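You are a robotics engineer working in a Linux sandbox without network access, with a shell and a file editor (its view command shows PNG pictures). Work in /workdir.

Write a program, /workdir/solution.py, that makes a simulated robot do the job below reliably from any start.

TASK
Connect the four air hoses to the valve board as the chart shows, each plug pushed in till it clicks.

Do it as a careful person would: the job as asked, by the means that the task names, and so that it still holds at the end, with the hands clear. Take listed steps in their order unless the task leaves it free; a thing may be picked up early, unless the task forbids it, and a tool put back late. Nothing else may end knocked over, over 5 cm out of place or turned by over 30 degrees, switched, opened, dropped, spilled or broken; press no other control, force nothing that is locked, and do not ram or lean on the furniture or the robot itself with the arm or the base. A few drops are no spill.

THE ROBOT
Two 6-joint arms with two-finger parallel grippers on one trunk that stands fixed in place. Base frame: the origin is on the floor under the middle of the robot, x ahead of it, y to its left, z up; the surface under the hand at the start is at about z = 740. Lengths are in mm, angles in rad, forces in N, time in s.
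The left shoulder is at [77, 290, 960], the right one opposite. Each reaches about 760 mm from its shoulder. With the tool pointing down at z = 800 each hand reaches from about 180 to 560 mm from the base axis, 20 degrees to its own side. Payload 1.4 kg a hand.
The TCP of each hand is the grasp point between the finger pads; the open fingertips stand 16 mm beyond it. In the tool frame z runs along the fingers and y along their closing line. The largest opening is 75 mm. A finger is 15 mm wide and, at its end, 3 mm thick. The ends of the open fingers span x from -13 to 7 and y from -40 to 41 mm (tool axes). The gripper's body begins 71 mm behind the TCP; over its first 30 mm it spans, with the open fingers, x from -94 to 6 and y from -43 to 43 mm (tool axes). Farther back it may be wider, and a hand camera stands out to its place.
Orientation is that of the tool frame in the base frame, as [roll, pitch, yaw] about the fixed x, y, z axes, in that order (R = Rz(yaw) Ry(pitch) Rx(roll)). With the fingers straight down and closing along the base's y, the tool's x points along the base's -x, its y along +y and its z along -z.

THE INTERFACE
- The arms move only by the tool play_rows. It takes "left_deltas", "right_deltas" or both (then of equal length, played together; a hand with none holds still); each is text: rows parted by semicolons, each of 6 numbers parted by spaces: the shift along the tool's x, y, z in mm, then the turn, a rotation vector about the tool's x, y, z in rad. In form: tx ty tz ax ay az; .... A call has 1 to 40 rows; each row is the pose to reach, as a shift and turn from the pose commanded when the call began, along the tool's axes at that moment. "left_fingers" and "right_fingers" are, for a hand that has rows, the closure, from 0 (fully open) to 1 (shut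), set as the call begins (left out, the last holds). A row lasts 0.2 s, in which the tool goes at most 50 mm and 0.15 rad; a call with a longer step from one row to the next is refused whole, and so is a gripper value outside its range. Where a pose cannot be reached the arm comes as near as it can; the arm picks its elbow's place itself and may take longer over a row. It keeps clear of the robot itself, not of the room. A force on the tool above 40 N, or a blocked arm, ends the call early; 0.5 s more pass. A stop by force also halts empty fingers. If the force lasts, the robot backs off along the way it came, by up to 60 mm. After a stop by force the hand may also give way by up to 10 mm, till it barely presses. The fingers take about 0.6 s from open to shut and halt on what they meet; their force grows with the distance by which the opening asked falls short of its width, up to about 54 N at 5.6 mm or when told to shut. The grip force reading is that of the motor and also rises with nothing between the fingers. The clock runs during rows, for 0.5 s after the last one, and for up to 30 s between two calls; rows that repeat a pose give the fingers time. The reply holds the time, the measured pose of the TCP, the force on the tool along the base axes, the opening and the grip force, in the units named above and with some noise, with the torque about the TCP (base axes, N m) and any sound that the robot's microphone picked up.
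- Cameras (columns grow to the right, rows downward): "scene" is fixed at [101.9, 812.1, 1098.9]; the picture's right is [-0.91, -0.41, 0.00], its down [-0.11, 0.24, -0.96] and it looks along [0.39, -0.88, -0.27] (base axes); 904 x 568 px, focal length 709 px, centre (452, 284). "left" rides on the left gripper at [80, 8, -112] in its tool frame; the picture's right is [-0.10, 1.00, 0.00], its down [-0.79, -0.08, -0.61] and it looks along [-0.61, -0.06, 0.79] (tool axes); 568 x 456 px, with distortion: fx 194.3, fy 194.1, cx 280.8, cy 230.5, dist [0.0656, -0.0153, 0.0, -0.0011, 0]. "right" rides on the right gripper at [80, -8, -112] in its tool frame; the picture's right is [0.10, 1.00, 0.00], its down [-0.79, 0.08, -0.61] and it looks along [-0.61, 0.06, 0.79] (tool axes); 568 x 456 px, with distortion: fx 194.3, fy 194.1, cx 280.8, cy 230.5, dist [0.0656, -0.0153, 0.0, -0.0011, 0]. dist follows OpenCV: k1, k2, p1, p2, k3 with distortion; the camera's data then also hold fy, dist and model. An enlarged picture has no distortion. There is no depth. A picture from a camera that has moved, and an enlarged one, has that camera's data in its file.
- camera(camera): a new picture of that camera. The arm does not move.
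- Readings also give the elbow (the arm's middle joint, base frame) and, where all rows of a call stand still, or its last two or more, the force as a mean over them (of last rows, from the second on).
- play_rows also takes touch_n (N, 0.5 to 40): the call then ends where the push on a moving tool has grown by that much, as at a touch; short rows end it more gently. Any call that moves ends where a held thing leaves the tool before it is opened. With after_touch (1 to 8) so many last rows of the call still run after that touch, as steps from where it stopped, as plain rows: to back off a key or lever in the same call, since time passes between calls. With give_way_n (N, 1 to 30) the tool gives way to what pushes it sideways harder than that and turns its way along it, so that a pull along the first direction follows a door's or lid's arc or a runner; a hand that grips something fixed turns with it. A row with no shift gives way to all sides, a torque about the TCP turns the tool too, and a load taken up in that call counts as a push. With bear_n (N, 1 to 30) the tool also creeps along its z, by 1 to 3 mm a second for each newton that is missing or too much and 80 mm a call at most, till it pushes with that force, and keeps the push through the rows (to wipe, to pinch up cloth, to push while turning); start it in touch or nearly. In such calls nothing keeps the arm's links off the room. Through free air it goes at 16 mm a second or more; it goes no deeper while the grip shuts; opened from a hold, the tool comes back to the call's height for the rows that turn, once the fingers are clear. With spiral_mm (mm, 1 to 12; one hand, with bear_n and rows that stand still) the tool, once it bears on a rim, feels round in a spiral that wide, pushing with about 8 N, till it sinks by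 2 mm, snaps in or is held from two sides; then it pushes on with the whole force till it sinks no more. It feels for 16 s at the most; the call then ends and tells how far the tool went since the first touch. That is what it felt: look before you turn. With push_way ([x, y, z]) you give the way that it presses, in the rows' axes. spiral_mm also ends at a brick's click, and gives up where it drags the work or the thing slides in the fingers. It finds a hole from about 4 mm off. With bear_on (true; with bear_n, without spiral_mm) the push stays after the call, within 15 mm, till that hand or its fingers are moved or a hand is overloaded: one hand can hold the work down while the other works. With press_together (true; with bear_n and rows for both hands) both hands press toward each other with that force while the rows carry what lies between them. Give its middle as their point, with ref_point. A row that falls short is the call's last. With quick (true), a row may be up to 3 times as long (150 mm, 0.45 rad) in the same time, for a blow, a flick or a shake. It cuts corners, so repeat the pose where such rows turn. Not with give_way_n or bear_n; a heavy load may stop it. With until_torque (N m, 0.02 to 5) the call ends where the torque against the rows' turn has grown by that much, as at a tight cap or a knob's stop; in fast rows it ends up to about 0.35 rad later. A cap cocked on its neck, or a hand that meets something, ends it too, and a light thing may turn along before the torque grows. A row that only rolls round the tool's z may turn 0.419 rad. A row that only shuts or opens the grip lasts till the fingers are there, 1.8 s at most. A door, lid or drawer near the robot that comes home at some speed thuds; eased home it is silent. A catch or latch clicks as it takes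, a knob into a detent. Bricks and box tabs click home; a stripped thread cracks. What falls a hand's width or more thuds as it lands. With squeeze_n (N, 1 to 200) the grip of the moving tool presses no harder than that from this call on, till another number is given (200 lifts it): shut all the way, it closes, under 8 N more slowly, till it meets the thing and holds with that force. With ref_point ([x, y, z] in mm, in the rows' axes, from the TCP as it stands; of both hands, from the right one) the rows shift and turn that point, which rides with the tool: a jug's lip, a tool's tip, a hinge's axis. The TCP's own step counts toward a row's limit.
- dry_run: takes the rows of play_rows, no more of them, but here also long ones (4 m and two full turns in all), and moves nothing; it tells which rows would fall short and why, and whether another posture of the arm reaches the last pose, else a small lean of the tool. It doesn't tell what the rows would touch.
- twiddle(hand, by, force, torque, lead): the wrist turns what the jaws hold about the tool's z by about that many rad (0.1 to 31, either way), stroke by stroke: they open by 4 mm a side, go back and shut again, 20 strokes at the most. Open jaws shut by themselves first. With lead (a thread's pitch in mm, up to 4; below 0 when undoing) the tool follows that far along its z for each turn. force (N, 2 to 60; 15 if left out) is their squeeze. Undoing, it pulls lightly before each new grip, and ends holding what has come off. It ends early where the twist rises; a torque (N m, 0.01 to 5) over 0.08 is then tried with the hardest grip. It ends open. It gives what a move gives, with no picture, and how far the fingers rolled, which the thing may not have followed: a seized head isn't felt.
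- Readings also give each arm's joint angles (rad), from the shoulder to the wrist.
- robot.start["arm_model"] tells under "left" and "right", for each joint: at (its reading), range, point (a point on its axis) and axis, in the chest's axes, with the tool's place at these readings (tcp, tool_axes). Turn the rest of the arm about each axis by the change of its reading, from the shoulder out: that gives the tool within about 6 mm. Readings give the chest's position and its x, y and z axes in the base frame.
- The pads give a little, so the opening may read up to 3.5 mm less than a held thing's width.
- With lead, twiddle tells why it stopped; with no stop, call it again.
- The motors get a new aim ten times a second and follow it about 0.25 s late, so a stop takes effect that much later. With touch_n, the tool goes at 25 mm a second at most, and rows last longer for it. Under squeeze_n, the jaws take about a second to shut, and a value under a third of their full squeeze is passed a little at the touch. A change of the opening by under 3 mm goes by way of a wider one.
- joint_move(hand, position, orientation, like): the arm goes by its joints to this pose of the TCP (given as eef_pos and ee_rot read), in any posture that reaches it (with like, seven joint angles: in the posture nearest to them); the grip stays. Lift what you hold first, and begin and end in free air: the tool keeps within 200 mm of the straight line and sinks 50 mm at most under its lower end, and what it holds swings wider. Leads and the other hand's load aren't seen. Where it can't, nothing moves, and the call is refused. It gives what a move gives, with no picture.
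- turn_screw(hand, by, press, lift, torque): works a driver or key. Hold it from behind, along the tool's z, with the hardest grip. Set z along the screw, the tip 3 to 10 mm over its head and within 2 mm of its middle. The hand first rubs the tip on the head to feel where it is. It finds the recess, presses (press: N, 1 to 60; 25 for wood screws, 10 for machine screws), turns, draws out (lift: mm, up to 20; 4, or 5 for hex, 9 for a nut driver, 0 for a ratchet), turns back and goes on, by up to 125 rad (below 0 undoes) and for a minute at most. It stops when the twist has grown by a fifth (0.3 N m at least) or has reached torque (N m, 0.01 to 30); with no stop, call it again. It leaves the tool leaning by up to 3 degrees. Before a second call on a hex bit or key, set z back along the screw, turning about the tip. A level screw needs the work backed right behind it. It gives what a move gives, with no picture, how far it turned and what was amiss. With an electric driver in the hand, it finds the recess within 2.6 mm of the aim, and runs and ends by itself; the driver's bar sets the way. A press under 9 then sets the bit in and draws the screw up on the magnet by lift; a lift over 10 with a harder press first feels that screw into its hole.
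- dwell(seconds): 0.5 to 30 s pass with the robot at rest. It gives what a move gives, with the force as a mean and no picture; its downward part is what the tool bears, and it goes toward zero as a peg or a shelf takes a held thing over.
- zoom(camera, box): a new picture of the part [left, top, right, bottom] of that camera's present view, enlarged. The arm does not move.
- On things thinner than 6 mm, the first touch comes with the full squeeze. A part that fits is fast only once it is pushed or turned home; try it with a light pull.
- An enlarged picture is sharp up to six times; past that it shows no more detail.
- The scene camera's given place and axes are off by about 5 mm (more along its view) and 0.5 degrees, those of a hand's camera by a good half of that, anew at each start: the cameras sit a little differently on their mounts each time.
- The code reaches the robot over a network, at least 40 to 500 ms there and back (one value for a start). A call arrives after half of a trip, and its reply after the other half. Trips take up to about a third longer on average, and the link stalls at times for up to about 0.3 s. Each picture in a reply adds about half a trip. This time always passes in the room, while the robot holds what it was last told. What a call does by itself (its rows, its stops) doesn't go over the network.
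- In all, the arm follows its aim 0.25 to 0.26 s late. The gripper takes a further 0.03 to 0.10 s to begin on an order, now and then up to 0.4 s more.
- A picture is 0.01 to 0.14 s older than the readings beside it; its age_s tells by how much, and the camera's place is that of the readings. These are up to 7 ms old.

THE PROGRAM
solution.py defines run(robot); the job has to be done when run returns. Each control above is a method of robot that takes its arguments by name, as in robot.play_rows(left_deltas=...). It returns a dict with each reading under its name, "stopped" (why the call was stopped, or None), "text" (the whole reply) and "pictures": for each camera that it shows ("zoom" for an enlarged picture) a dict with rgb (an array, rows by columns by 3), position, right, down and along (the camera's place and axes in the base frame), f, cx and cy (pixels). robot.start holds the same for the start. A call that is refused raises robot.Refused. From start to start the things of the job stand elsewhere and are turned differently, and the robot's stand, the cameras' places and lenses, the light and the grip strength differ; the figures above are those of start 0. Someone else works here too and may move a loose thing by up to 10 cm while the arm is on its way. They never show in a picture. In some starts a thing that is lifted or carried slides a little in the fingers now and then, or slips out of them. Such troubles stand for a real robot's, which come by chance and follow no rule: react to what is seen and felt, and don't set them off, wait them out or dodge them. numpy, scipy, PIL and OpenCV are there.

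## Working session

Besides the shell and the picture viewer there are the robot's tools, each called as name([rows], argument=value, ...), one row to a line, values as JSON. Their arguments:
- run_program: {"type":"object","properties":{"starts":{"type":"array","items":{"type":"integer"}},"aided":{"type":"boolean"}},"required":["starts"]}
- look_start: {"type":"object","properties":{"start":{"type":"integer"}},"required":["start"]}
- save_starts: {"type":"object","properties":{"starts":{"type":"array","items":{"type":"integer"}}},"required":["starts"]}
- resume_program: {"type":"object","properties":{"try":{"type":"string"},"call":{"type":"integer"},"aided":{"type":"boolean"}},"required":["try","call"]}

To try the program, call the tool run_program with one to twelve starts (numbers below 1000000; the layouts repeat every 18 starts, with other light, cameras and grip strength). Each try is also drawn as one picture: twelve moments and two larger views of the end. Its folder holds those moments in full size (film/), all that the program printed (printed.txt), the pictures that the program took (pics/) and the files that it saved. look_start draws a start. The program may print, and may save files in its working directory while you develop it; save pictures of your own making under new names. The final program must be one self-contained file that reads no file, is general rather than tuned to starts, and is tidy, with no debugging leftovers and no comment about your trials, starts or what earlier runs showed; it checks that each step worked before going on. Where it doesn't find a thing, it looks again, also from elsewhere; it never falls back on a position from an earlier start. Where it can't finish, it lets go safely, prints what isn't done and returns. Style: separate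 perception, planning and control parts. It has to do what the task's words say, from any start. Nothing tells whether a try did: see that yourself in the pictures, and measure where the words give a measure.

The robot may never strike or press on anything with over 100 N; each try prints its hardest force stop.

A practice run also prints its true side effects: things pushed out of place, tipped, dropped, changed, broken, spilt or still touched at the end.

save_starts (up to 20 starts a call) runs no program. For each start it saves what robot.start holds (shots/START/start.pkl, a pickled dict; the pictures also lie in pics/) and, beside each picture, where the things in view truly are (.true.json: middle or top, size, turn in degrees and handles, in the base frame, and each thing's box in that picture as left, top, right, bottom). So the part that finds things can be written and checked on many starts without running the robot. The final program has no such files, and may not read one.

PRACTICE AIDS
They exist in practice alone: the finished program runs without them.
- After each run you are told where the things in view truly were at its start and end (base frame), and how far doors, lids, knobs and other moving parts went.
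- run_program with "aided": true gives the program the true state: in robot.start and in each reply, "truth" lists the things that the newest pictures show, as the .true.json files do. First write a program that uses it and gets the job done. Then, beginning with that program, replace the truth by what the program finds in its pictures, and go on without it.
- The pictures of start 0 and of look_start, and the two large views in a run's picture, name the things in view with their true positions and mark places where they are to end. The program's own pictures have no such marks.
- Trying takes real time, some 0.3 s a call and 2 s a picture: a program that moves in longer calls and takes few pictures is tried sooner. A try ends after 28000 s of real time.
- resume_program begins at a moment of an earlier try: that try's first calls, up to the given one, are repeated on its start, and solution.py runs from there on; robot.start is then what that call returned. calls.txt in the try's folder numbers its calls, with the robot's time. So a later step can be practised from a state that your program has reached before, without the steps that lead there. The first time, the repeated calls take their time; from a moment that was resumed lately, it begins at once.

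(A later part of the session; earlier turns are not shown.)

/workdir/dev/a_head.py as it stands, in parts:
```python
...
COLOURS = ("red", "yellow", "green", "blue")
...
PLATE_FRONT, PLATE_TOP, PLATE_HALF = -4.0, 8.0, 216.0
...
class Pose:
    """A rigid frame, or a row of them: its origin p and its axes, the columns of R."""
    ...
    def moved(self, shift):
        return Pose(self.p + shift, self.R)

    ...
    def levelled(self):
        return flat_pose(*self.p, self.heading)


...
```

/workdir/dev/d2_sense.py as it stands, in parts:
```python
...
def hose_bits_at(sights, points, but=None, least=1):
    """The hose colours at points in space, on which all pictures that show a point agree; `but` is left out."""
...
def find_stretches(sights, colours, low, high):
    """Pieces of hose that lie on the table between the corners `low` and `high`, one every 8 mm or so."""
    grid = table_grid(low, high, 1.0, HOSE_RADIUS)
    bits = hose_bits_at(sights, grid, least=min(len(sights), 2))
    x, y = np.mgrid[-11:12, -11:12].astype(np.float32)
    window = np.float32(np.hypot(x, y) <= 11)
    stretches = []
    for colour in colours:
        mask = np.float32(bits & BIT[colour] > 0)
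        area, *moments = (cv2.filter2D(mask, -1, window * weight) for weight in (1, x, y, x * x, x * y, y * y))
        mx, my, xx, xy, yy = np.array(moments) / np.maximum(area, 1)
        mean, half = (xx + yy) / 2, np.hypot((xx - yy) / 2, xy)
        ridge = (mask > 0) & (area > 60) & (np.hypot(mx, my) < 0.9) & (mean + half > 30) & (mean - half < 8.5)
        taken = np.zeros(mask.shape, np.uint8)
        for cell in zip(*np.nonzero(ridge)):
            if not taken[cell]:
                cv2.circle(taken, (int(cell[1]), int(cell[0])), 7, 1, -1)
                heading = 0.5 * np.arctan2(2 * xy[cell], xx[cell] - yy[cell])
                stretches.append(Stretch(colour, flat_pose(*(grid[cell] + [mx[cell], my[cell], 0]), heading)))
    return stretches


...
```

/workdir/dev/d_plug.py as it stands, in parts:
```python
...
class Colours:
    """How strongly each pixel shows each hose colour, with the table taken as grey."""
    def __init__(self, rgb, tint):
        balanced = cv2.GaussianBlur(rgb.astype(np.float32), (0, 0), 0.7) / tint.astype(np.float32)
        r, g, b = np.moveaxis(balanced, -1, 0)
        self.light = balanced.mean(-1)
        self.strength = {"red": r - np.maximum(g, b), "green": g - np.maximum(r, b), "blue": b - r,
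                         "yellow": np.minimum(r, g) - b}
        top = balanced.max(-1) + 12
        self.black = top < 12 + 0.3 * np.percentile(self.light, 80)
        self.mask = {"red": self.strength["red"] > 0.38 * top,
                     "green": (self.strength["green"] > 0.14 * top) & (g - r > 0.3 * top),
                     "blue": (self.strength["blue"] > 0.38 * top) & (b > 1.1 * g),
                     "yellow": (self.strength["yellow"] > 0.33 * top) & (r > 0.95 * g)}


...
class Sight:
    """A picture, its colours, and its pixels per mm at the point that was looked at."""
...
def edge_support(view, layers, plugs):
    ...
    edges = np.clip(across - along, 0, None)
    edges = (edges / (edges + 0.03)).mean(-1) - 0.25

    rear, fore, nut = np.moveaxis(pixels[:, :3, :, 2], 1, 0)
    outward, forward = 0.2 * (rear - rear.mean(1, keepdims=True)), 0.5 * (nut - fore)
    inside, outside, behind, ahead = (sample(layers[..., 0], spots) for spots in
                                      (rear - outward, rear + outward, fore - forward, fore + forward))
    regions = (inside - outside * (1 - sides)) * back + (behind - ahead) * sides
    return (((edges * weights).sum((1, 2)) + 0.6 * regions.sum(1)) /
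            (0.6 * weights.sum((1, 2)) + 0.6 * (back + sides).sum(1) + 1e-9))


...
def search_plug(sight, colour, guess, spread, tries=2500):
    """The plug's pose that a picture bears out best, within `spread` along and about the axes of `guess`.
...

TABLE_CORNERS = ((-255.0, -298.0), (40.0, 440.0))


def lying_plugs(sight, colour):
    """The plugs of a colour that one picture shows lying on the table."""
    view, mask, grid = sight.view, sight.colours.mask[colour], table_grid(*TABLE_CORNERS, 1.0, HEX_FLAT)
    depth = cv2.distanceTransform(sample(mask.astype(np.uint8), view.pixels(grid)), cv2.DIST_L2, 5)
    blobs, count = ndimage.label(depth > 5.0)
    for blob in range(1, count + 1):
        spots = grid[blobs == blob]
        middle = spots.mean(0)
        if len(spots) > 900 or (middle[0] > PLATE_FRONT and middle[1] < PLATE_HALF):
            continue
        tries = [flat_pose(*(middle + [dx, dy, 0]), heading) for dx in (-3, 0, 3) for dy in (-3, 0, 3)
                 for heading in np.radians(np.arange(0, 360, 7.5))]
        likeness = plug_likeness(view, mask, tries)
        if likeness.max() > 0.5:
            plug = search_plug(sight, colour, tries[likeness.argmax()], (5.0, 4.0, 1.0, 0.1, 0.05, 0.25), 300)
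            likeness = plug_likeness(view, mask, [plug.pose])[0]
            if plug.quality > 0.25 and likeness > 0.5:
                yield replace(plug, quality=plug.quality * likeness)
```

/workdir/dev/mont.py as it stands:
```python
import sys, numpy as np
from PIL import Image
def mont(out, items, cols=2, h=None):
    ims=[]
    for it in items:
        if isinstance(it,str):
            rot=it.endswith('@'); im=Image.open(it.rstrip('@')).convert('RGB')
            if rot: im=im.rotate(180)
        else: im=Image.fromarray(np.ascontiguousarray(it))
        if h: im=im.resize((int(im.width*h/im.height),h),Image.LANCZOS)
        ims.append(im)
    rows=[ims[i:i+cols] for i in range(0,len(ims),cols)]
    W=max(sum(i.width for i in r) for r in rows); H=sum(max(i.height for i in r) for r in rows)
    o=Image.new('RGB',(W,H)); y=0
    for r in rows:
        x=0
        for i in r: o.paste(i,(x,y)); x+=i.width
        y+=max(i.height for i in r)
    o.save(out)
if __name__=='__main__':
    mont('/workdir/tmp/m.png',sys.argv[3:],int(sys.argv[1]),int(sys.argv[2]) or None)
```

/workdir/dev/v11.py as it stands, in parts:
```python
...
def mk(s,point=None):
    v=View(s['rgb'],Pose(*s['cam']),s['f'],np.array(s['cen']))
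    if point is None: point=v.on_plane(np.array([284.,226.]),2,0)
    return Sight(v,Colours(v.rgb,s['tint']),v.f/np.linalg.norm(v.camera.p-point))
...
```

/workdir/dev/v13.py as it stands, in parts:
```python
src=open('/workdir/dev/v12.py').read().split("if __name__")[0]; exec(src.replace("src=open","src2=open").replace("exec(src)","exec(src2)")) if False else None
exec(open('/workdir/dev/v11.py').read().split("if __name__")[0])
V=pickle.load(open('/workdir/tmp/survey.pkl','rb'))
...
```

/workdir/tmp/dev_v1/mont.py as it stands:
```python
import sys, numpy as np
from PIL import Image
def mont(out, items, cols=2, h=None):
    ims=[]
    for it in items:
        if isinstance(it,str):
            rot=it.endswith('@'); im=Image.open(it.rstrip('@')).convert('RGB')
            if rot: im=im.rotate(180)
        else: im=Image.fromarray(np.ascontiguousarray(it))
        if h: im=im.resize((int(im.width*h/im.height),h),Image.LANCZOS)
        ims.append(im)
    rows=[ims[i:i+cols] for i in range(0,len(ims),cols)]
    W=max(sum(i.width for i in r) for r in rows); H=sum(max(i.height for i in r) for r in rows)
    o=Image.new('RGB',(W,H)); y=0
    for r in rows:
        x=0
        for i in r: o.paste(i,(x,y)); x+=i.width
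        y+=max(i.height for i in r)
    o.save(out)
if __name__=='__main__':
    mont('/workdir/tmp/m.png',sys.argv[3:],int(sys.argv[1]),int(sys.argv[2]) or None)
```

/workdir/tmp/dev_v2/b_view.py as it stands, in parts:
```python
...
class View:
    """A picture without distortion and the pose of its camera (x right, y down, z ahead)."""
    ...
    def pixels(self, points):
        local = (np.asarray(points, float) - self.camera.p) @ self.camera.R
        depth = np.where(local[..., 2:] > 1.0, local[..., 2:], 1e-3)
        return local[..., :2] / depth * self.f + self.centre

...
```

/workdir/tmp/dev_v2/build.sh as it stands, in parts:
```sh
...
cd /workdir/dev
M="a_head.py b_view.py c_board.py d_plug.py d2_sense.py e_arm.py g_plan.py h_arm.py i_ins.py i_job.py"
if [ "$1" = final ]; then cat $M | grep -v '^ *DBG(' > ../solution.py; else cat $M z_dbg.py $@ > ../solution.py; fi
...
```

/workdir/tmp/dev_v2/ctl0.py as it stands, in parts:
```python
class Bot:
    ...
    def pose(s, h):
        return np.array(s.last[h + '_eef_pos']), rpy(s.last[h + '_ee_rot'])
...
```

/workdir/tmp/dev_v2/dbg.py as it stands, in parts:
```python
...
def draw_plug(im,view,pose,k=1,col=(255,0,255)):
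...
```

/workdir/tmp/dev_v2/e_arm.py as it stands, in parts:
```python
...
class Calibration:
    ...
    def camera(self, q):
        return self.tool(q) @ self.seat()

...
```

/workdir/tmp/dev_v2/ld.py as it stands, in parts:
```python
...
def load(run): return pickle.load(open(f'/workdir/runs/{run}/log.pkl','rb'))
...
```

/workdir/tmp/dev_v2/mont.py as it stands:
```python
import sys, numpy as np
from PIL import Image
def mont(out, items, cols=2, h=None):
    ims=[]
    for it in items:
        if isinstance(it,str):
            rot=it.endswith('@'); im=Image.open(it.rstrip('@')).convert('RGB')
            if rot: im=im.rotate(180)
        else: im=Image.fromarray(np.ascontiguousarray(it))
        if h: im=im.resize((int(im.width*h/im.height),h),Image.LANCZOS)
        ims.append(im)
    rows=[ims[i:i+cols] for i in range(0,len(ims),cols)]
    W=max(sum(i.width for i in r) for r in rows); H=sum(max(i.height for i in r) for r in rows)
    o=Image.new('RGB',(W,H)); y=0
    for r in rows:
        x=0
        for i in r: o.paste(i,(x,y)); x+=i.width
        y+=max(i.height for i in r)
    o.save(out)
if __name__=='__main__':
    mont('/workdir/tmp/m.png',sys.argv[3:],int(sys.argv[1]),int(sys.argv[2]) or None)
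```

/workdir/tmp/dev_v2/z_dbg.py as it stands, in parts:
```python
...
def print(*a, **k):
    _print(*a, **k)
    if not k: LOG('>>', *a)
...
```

View /workdir/tmp/m.png

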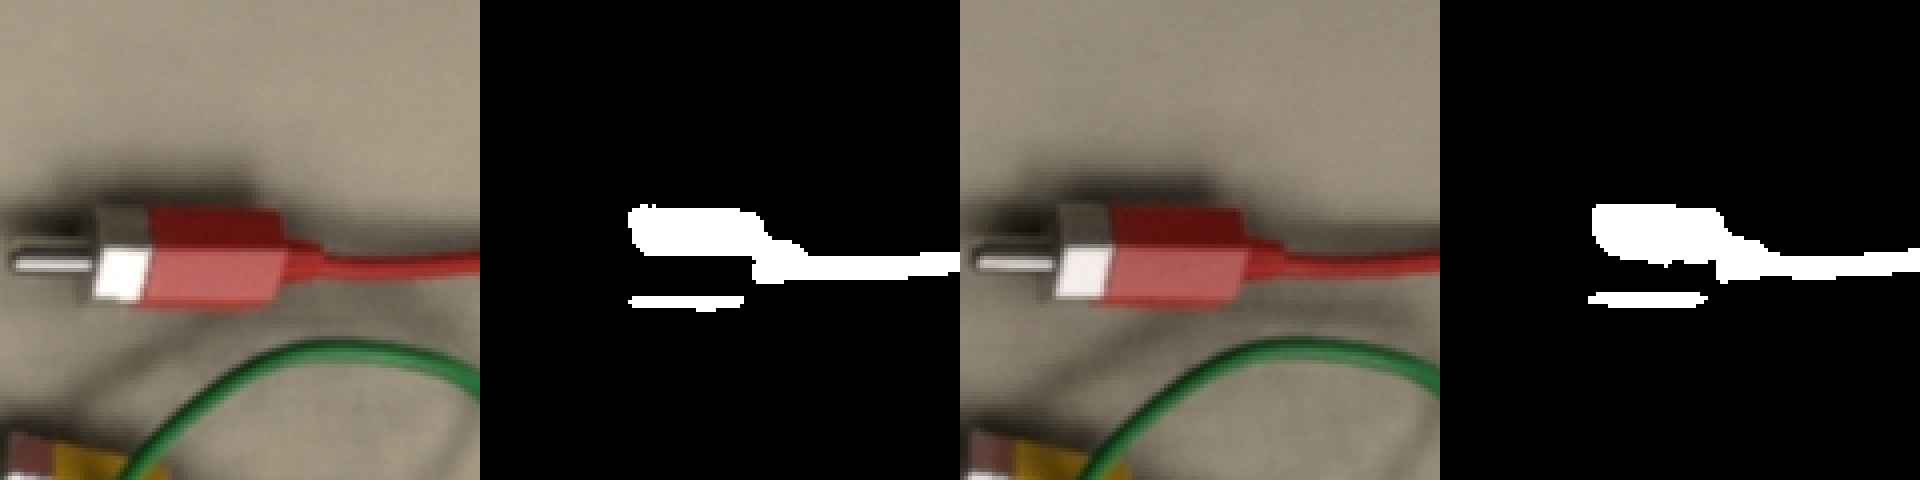

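```bash
cd /workdir/dev; python3 - <<'E'
s=open('d_plug.py').read()
s=s.replace("""        top = balanced.max(-1) + 12
        self.black = top < 12 + 0.3 * np.percentile(self.light, 80)
""","""        table = np.percentile(self.light, 80)
        self.black = balanced.max(-1) < 0.3 * table
        top = np.minimum(balanced.max(-1), 0.8 * table) + 12  # what is brighter still is gloss
""")
open('d_plug.py','w').write(s)
s=open('d2_sense.py').read()
s=s.replace("""    bits = hose_bits_at(sights, grid, least=min(len(sights), 2))
""","""    bits = hose_bits_at(sights, grid, least=min(len(sights), 2)) * ~behind_face(grid)
""")
open('d2_sense.py','w').write(s)
s=open('d_plug.py').read()
s=s.replace("""TABLE_CORNERS = ((-255.0, -298.0), (40.0, 440.0))
""","""TABLE_CORNERS = ((-255.0, -298.0), (40.0, 440.0))


def behind_face(points):
    return (points[..., 0] > PLATE_FRONT) & (points[..., 1] < PLATE_HALF + 25)
""")
s=s.replace("""        if len(spots) > 900 or (middle[0] > PLATE_FRONT and middle[1] < PLATE_HALF):""","""        if len(spots) > 900 or behind_face(middle):""")
open('d_plug.py','w').write(s)
E
python3 v11.py; cat v4.py; cat v7.py | head -70
```

```text
15 018_start4 224  FALSE red[-240.   22.    7.]h171q0.84
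34 021_start12 83  PORTS false-empty set() unseen {0, 1}
35 021_start12 139  PORTS false-empty set() unseen {7}
36 021_start12 168  PORTS false-empty set() unseen {7}
47 021_start14 73  PORTS false-empty set() unseen {0}
49 021_start14 139  PORTS false-empty set() unseen {0}
51 021_start14 190  FALSE blue[-71. 295.   6.]h-125q0.20 PORTS false-empty set() unseen {7}
52 021_start14 224  PORTS false-empty set() unseen {1}
80 021_start5 224  PORTS false-empty set() unseen {1}
81 021_start5 281  PORTS false-empty set() unseen {1}
448 [-1.04 -0.16  0.19  1.13] [1.25 1.5  0.31 0.41] [0.25 0.47 0.61] 1.5285935426495738
exec(open('/workdir/dev/ld.py').read())
S=pickle.load(open('/workdir/tmp/held.pkl','rb'))
def ev(s,P):
    W=Pose(*s['tool'])@P; return np.r_[W([10.2,0,0])-s['true'],np.degrees(np.arccos(W.R[2,0]))-s['tilt']]
def sight(s):
    v=View(s['rgb'],Pose(*s['seat']),s['f'],np.array(s['cen'])); return Sight(v,Colours(v.rgb,s['tint']))
if __name__=='__main__':
  for s in S: print(s['run'][4:],s['c'],s['hand'][0],s['colour'][0],s['tilt'],'old',ev(s,Pose(*s['old'])).round(1),'guess',ev(s,Pose(*s['guess'])).round(1))
exec(open('/workdir/dev/v6.py').read())
RINGS = np.array([HEXAGON + [x, 0, 0] for x in (-BODY_HALF, BODY_HALF, NUT_END)])
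P_=dict(g0=0.03,base=0.25,wl=0.5,reg=0.3,nut=0.6,pri=0.012,grow=0.0,wlong=0.6,fr=1.0)
def edge_layers(sight, colour, blur):
    light = sight.colours.light + 12
    chroma = sight.colours.strength[colour] / light
    layers = [cv2.GaussianBlur(layer, (0, 0), blur) for layer in (np.clip(chroma, -0.1, 0.8), P_['wl'] * np.log(light))]
    return np.dstack([blur * np.gradient(layer, axis=axis) for layer in layers for axis in (1, 0)]), layers[0]
def edge_support(view, slopes, chroma, plugs):
    n=len(plugs.p)
    rings=RINGS*[1,1+P_['grow'],1+P_['grow']]
    corners = view.pixels(plugs.p[:, None] + rings.reshape(-1, 3) @ np.swapaxes(plugs.R, 1, 2)).reshape(n, 3, 6, 2)
    eye = apply(np.swapaxes(plugs.R, 1, 2), view.camera.p - plugs.p)
    faces = np.clip((eye @ FACE_NORMALS.T - HEX_FLAT) / 12, 0, 1)
    starts = np.concatenate([corners, corners[:, :1]], 1)
    ends = np.concatenate([np.roll(corners, -1, 2), corners[:, 1:2]], 1)
    weights = np.stack([np.ones_like(faces), faces, P_['nut']*faces, P_['wlong']*np.maximum(faces, np.roll(faces, 1, 1))], 1)
    ways = ends - starts
    pixels = starts[..., None, :] + ways[..., None, :] * np.linspace(0.12, 0.88, 5)[:, None]
    ways = (ways / (np.linalg.norm(ways, axis=-1, keepdims=True)+1e-9))[..., None, None, :]
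    g = sample(slopes, pixels.reshape(n, -1, 2)).reshape(n, 4, 6, 5, 2, 2)
    along = np.linalg.norm((g * ways).sum(-1), axis=-1)
    across = np.linalg.norm(g[..., 0] * ways[..., 1] - g[..., 1] * ways[..., 0], axis=-1)
    e = np.clip(across - along, 0, None)
    e = (e / (e + P_['g0'])).mean(-1)
    middle = corners[:, 0].mean(1, keepdims=True); sides=(starts[:,0]+ends[:,0])/2-middle
    inside = np.clip(sample(chroma, middle + 0.8 * sides)/0.3,0,1); outside = np.clip(sample(chroma, middle + 1.2 * sides)/0.3,0,1)
    region = (inside - outside * (1 - faces)).mean(1)
    fr=(starts[:,1]+ends[:,1])/2; nu=(starts[:,2]+ends[:,2])/2-fr
    region = region+P_['fr']*((np.clip(sample(chroma, fr-0.5*nu)/0.3,0,1)-np.clip(sample(chroma, fr+0.5*nu)/0.3,0,1))*faces).mean(1)
    return ((e - P_['base']) * weights).sum((1, 2)) / 12 + P_['reg'] * region
SP=np.array([3.0, 1.2, 2.0, 0.3, 0.07, 0.03])
def held_plug(sight, colour, guess, spread=SP, N=2500, seed=0):
    rng=np.random.default_rng(seed)
    def posed(steps):
        R=Rotation.from_euler('xyz',steps[:,3:]).as_matrix()
        return guess @ Pose(steps[:,:3],R)
    steps = rng.standard_normal((2*N,6))*spread*[2,1.2,1.8,1,2.2,1]
    steps[:,3]=rng.uniform(-.55,.55,2*N)
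    for blur,keep in ((5,200),(4,150),(3,100),(2.2,60),(1.6,40),(1.2,30),(1.2,20),(1.0,10)):
        slopes,chroma=edge_layers(sight,colour,blur)
        sup=edge_support(sight.view,slopes,chroma,posed(steps))
        score=sup-P_['pri']*np.log1p((steps/spread)**2/2).sum(1)*2
        o=np.argsort(-score)[:keep]; best=steps[o]; top=sup[o[0]]
        # differential evolution
        a,b,c=(best[rng.integers(keep,size=N)] for _ in range(3))
        steps=np.concatenate([best,a+0.5*rng.random((N,1))*(b-c)*2+rng.standard_normal((N,6))*spread*0.012*blur])
    return Plug(colour,posed(best[:1])[0],top)
SI=[sight(s) for s in S]
def tip_err(s,P):
    e=ev(s,P); return np.r_[e, e[2]+21*np.radians(e[3])]
def test(name,ids=first,perturb=0,show=4,**kw):
    old=dict(P_); P_.update(kw); E=[];Q=[];t=time.time(); rng=np.random.default_rng(1); R=[]
    for i in ids:
        s=S[i]; g=Pose(*s['guess'])
        if perturb: d=rng.standard_normal(6)*[4,0.5,2.5,0.2,0.15,0.01]*perturb; g=g@Pose(d[:3],turn(d[3:]))
        p=held_plug(SI[i],s['colour'],g); E.append(tip_err(s,p.pose)); Q.append(p.quality); R.append(p)
    E=np.array(E); Q=np.array(Q); d=np.abs(E-np.median(E,0)); w=np.argsort(-(d[:,0]/2+d[:,3]/2+d[:,4]))[:show]
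    print(name,'med',np.median(E,0),'sd',E.std(0),'q %.2f %.2f'%(Q.mean(),Q.min()),'t %.2f'%((time.time()-t)/len(ids)))
    print('    ',' '.join(f'{ids[j]}:{E[j][[0,3,4]].round(1)}q{Q[j]:.2f}' for j in w),flush=True)
    P_.update(old); return R
if __name__=='__main__':
    test('base'); test('pert',perturb=1); test('pert1.6',perturb=1.6); test('fr2 1.6',perturb=1.6,fr=2.); test('pri 1.6',perturb=1.6,pri=0.006); test('all',ids=list(range(len(S))))
    print([round(held_plug(SI[i],COLOURS[(COLOURS.index(S[i]['colour'])+2)%4],Pose(*S[i]['guess'])).quality,2) for i in first[:12]])
    print([round(held_plug(SI[i],S[i]['colour'],Pose(*S[i]['guess']).moved([0,24,0])).quality,2) for i in first[:12]])
```

```bash
cd /workdir/dev; cat > v14.py <<'E'
exec(open('/workdir/dev/v11.py').read().split("if __name__")[0])
S=pickle.load(open('/workdir/tmp/held.pkl','rb'))
def ev(s,P):
    W=Pose(*s['tool'])@P; e=np.r_[W([10.2,0,0])-s['true'],180-np.degrees(np.arccos(W.R[2,0]))-s['tilt']]; return np.r_[e,e[2]+21*np.radians(e[3])]
def sight(s):
    v=View(s['rgb'],Pose(*s['seat']),s['f'],np.array(s['cen'])); return Sight(v,Colours(v.rgb,s['tint']),v.f/np.linalg.norm(v.camera.p-Pose(*s['guess']).p))
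first=[i for i,s in enumerate(S) if i==0 or not np.allclose(s['guess'][0],S[i-1]['old'][0])]
SP=(15,3,10,0.55,0.5,0.06)
E=[];Q=[];t=time.time()
for i in range(len(S)):
    s=S[i]; p=search_plug(sight(s),s['colour'],Pose(*s['guess']),SP); E.append(ev(s,p.pose)); Q.append(p.quality)
E=np.array(E);Q=np.array(Q); print((time.time()-t)/len(S),np.median(E,0),E.std(0),np.sort(Q)[:10],Q.mean())
d=np.abs(E-np.median(E,0)); 
for j in np.argsort(-(d[:,0]/2+d[:,3]/2+d[:,4]))[:8]: print(j,S[j]['run'],S[j]['c'],E[j],Q[j],j in first)
print([round(search_plug(sight(S[i]),COLOURS[(COLOURS.index(S[i]['colour'])+2)%4],Pose(*S[i]['guess']),SP).quality,2) for i in first[:12]])
print([round(search_plug(sight(S[i]),S[i]['colour'],Pose(*S[i]['guess']).moved([0,24,0]),SP).quality,2) for i in first[:12]])
E
python3 v14.py
```

```text
0.6370896147203076 [ 0.26  0.7  -0.29  0.16 -0.25] [2.91 1.12 1.84 4.92 3.2 ] [0.41 0.46 0.55 0.57 0.58 0.61 0.61 0.62 0.62 0.62] 0.6843662244432772
53 021_start0 129 [  8.23   0.51  -8.38 -23.29 -16.91] 0.6193680893116821 False
52 021_start0 115 [  5.18   0.76  -8.19 -23.68 -16.87] 0.6606430804963804 False
56 021_start0 168 [  6.1    0.69  -7.53 -22.51 -15.78] 0.6575055248143972 False
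55 021_start0 155 [  7.74   1.21  -6.84 -22.04 -14.92] 0.6675996721505804 False
54 021_start0 142 [  5.79   1.    -7.06 -22.57 -15.34] 0.663394986694216 False
6 018_start1 244 [  8.59   2.46  -0.01 -18.68  -6.86] 0.5699713301197883 True
64 021_start0 388 [17.75 -1.65 -9.09 10.03 -5.41] 0.40541888797291936 False
63 021_start0 373 [14.25 -0.74 -8.18  3.46 -6.92] 0.4637622792873632 False
[np.float64(0.32), np.float64(0.18), np.float64(0.19), np.float64(0.18), np.float64(0.16), np.float64(0.19), np.float64(0.42), np.float64(0.14), np.float64(0.16), np.float64(0.24), np.float64(0.23), np.float64(0.16)]
[np.float64(-0.03), np.float64(-0.03), np.float64(0.19), np.float64(-0.01), np.float64(-0.04), np.float64(0.04), np.float64(0.13), np.float64(0.03), np.float64(0.08), np.float64(0.01), np.float64(0.15), np.float64(0.13)]
```

```bash
cd /workdir/dev; cat > v15.py <<'E'
exec(open('/workdir/dev/v14.py').read().split("E=[]")[0])
def tile(i,P,k=2):
    s=S[i]; v=sight(s).view; c=v.pixels(P.p).astype(int)
    im=np.clip(255*(s['rgb']/255.)**0.7,0,255).astype(np.uint8)
    im=cv2.resize(im,None,fx=k,fy=k,interpolation=cv2.INTER_CUBIC)
    draw_plug(im,v,P,k)
    im=np.pad(im,((200*k,200*k),(200*k,200*k),(0,0)))[(c[1]+90)*k:(c[1]+310)*k,(c[0]+110)*k:(c[0]+290)*k][::-1,::-1].copy()
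    cv2.putText(im,str(i),(2,16),0,0.6,(255,255,255),1); return im
ims=[]
for i in (6,51,52,63,64):
    s=S[i]; g=Pose(*s['guess']); print(i,'guess',ev(s,g))
    for r in range(2):
        p=search_plug(sight(s),s['colour'],g,SP); g=p.pose; print('   ',ev(s,g),p.quality); ims.append(tile(i,g))
mont('/workdir/tmp/m.png',ims[::2]+ims[1::2],5,None)
E
python3 v15.py
```

```text
6 guess [ 2.5  -0.97 -1.03 -0.78 -1.32]
    [  8.59   2.46  -0.01 -18.68  -6.86] 0.5699713301197883
    [  9.29   2.73  -0.05 -18.21  -6.72] 0.5812727696420917
51 guess [-2.42  0.49 -0.65  0.29 -0.54]
    [ 1.49  0.89 -0.44  0.96 -0.08] 0.7275521677558954
    [ 1.94  0.91 -0.55  1.08 -0.16] 0.7289701804375907
52 guess [  3.51   0.95  -7.7  -21.13 -15.45]
    [  5.18   0.76  -8.19 -23.68 -16.87] 0.6606430804963804
    [  5.41   0.72  -8.21 -23.74 -16.92] 0.6621189580649257
63 guess [17.68 -0.76 -9.58  7.84 -6.71]
    [14.25 -0.74 -8.18  3.46 -6.92] 0.4637622792873632
    [12.01 -0.9  -7.26  1.61 -6.67] 0.4854552549743267
64 guess [16.71 -1.81 -9.77  8.   -6.83]
    [17.75 -1.65 -9.09 10.03 -5.41] 0.40541888797291936
    [17.81 -1.34 -9.11 10.64 -5.21] 0.4152815567733651
```

View /workdir/tmp/m.png

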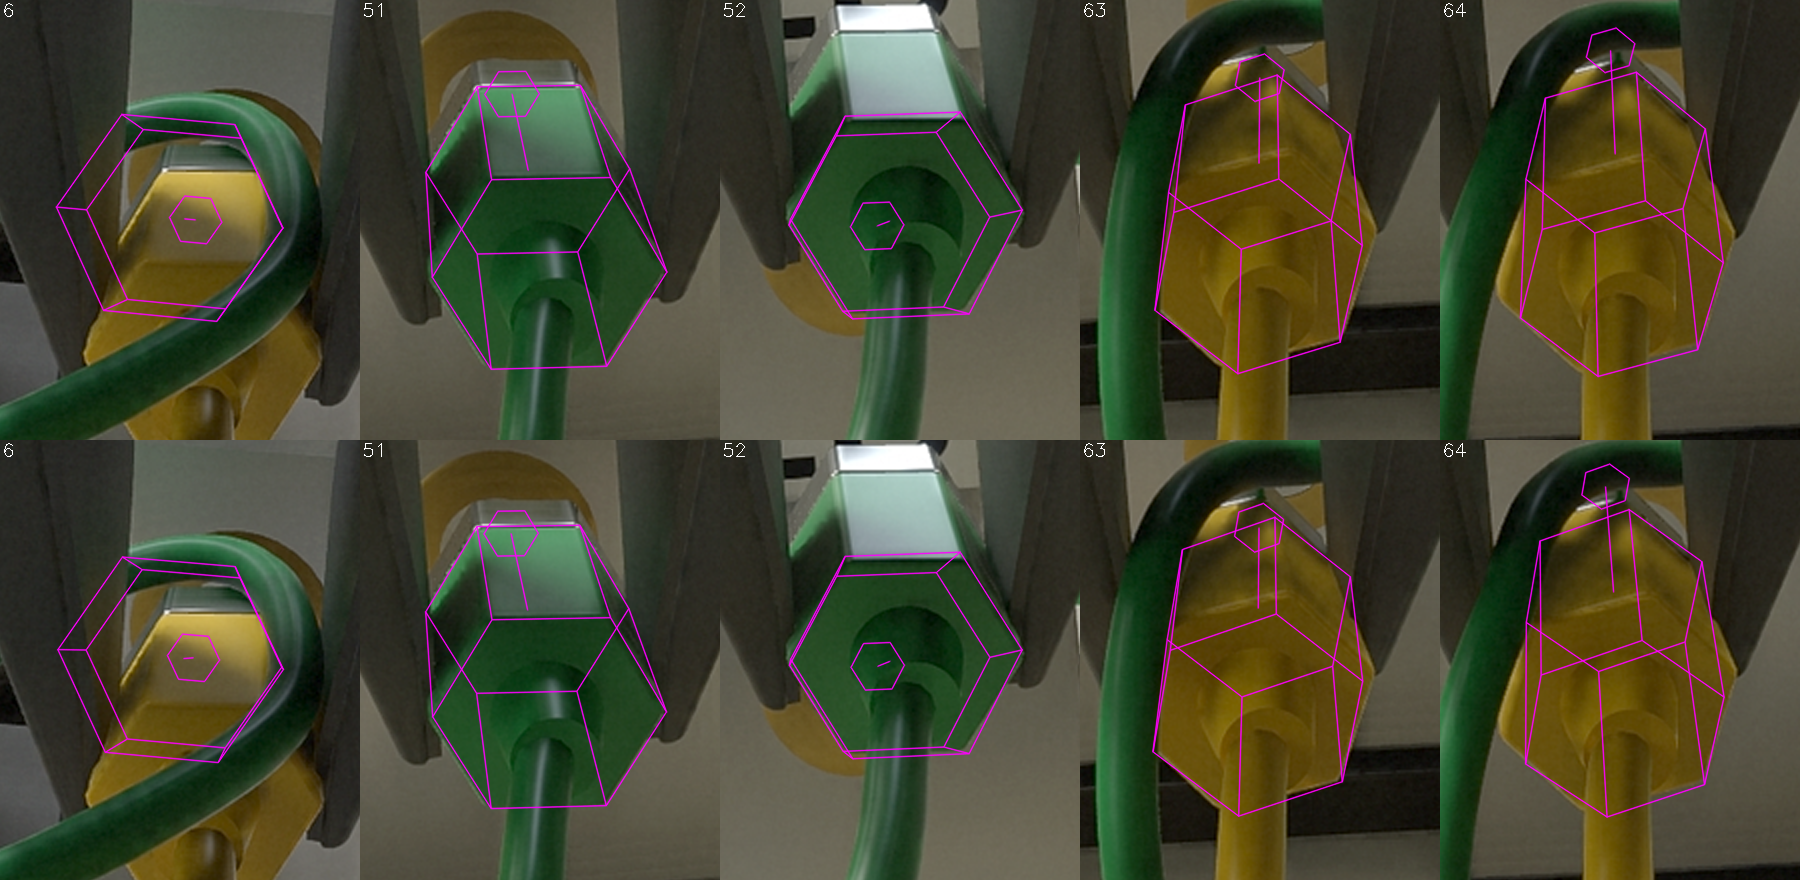

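```bash
cd /workdir/dev; python3 - <<'E'
s=open('d_plug.py').read()
s=s.replace("""    return (((edges * weights).sum((1, 2)) + 0.6 * regions.sum(1)) /
            (0.6 * weights.sum((1, 2)) + 0.6 * (back + sides).sum(1) + 1e-9))
""","""    end_on = np.clip(2 - sides.sum(1), 0, None)
    return (((edges * weights).sum((1, 2)) + 0.6 * regions.sum(1)) /
            (0.6 * weights.sum((1, 2)) + 0.6 * (back + sides).sum(1) + 3 * end_on))
""")
open('d_plug.py','w').write(s)
E
python3 v14.py; cat > v16.py <<'E'
exec(open('/workdir/dev/v11.py').read().split("if __name__")[0])
C=pickle.load(open('/workdir/tmp/close.pkl','rb')); E=[];t=time.time()
for s in C:
    g=Pose(*s['guess']).levelled(); si=mk(s,g.p); p=search_plug(si,s['colour'],g,(12,12,7,0.2,0.12,0.3),1500)
    d=[p.pose([10.2,0,0])-t_[1] for t_ in s['truth'] if t_[0]==s['colour']]
    if d: E.append([*min(d,key=np.linalg.norm),p.quality,s['c']])
E=np.array(E); print(len(E),(time.time()-t)/len(C),np.median(E,0),E.std(0),np.sort(E[:,3])[:10]); print(E[np.argsort(-np.linalg.norm(E[:,:3]-np.median(E,0)[:3],axis=1))[:8]])
E
python3 v16.py
```

```text
0.6894847385643065 [ 0.25  0.71 -0.25  0.07 -0.17] [2.12 1.14 1.   1.1  0.91] [0.47 0.47 0.51 0.55 0.58 0.61 0.62 0.62 0.62 0.62] 0.6859975430057228
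63 021_start0 373 [13.79 -0.74 -8.    3.45 -6.74] 0.46697624230703555 False
64 021_start0 388 [ 3.75 -2.2  -3.5  -2.16 -4.29] 0.514305185976095 False
65 021_start0 392 [ 4.54  0.5  -1.21 -4.19 -2.75] 0.5820850872839748 False
36 018_start5 141 [ 3.92 -0.92 -1.99  0.77 -1.71] 0.6802634253031081 False
80 021_start14 311 [-3.87  0.23  1.24 -1.31  0.76] 0.6793190162348386 True
24 018_start4 70 [ 3.53 -1.07 -1.89  1.45 -1.36] 0.7315859834743131 False
55 021_start0 155 [3.36 1.86 1.18 0.5  1.37] 0.6768335558269041 False
7 018_start1 271 [-3.5   4.41  0.96 -1.71  0.34] 0.6191151913720627 True
[np.float64(0.19), np.float64(0.17), np.float64(0.19), np.float64(0.18), np.float64(0.16), np.float64(0.19), np.float64(0.28), np.float64(0.13), np.float64(0.16), np.float64(0.24), np.float64(0.23), np.float64(0.16)]
[np.float64(-0.03), np.float64(-0.03), np.float64(0.14), np.float64(0.0), np.float64(-0.01), np.float64(0.04), np.float64(0.1), np.float64(0.03), np.float64(-0.01), np.float64(0.01), np.float64(0.09), np.float64(0.13)]
187 0.4401144216404879 [ -0.49   0.11   0.06   0.67 227.  ] [  1.4    1.31   0.55   0.08 143.4 ] [0.4  0.5  0.5  0.51 0.51 0.51 0.52 0.52 0.52 0.52]
[[ -1.85  -4.26  -1.01   0.58 329.  ]
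 [ -4.73  -0.13   0.62   0.59 201.  ]
 [ -3.99   1.4   -0.62   0.69 110.  ]
 [ -4.13   0.98   0.04   0.57 199.  ]
 [  1.57   3.19  -0.31   0.74  89.  ]
 [ -3.72  -1.05   0.95   0.61 260.  ]
 [  0.51   3.51  -0.04   0.64 284.  ]
 [ -3.69   1.41   0.38   0.71  55.  ]]
```

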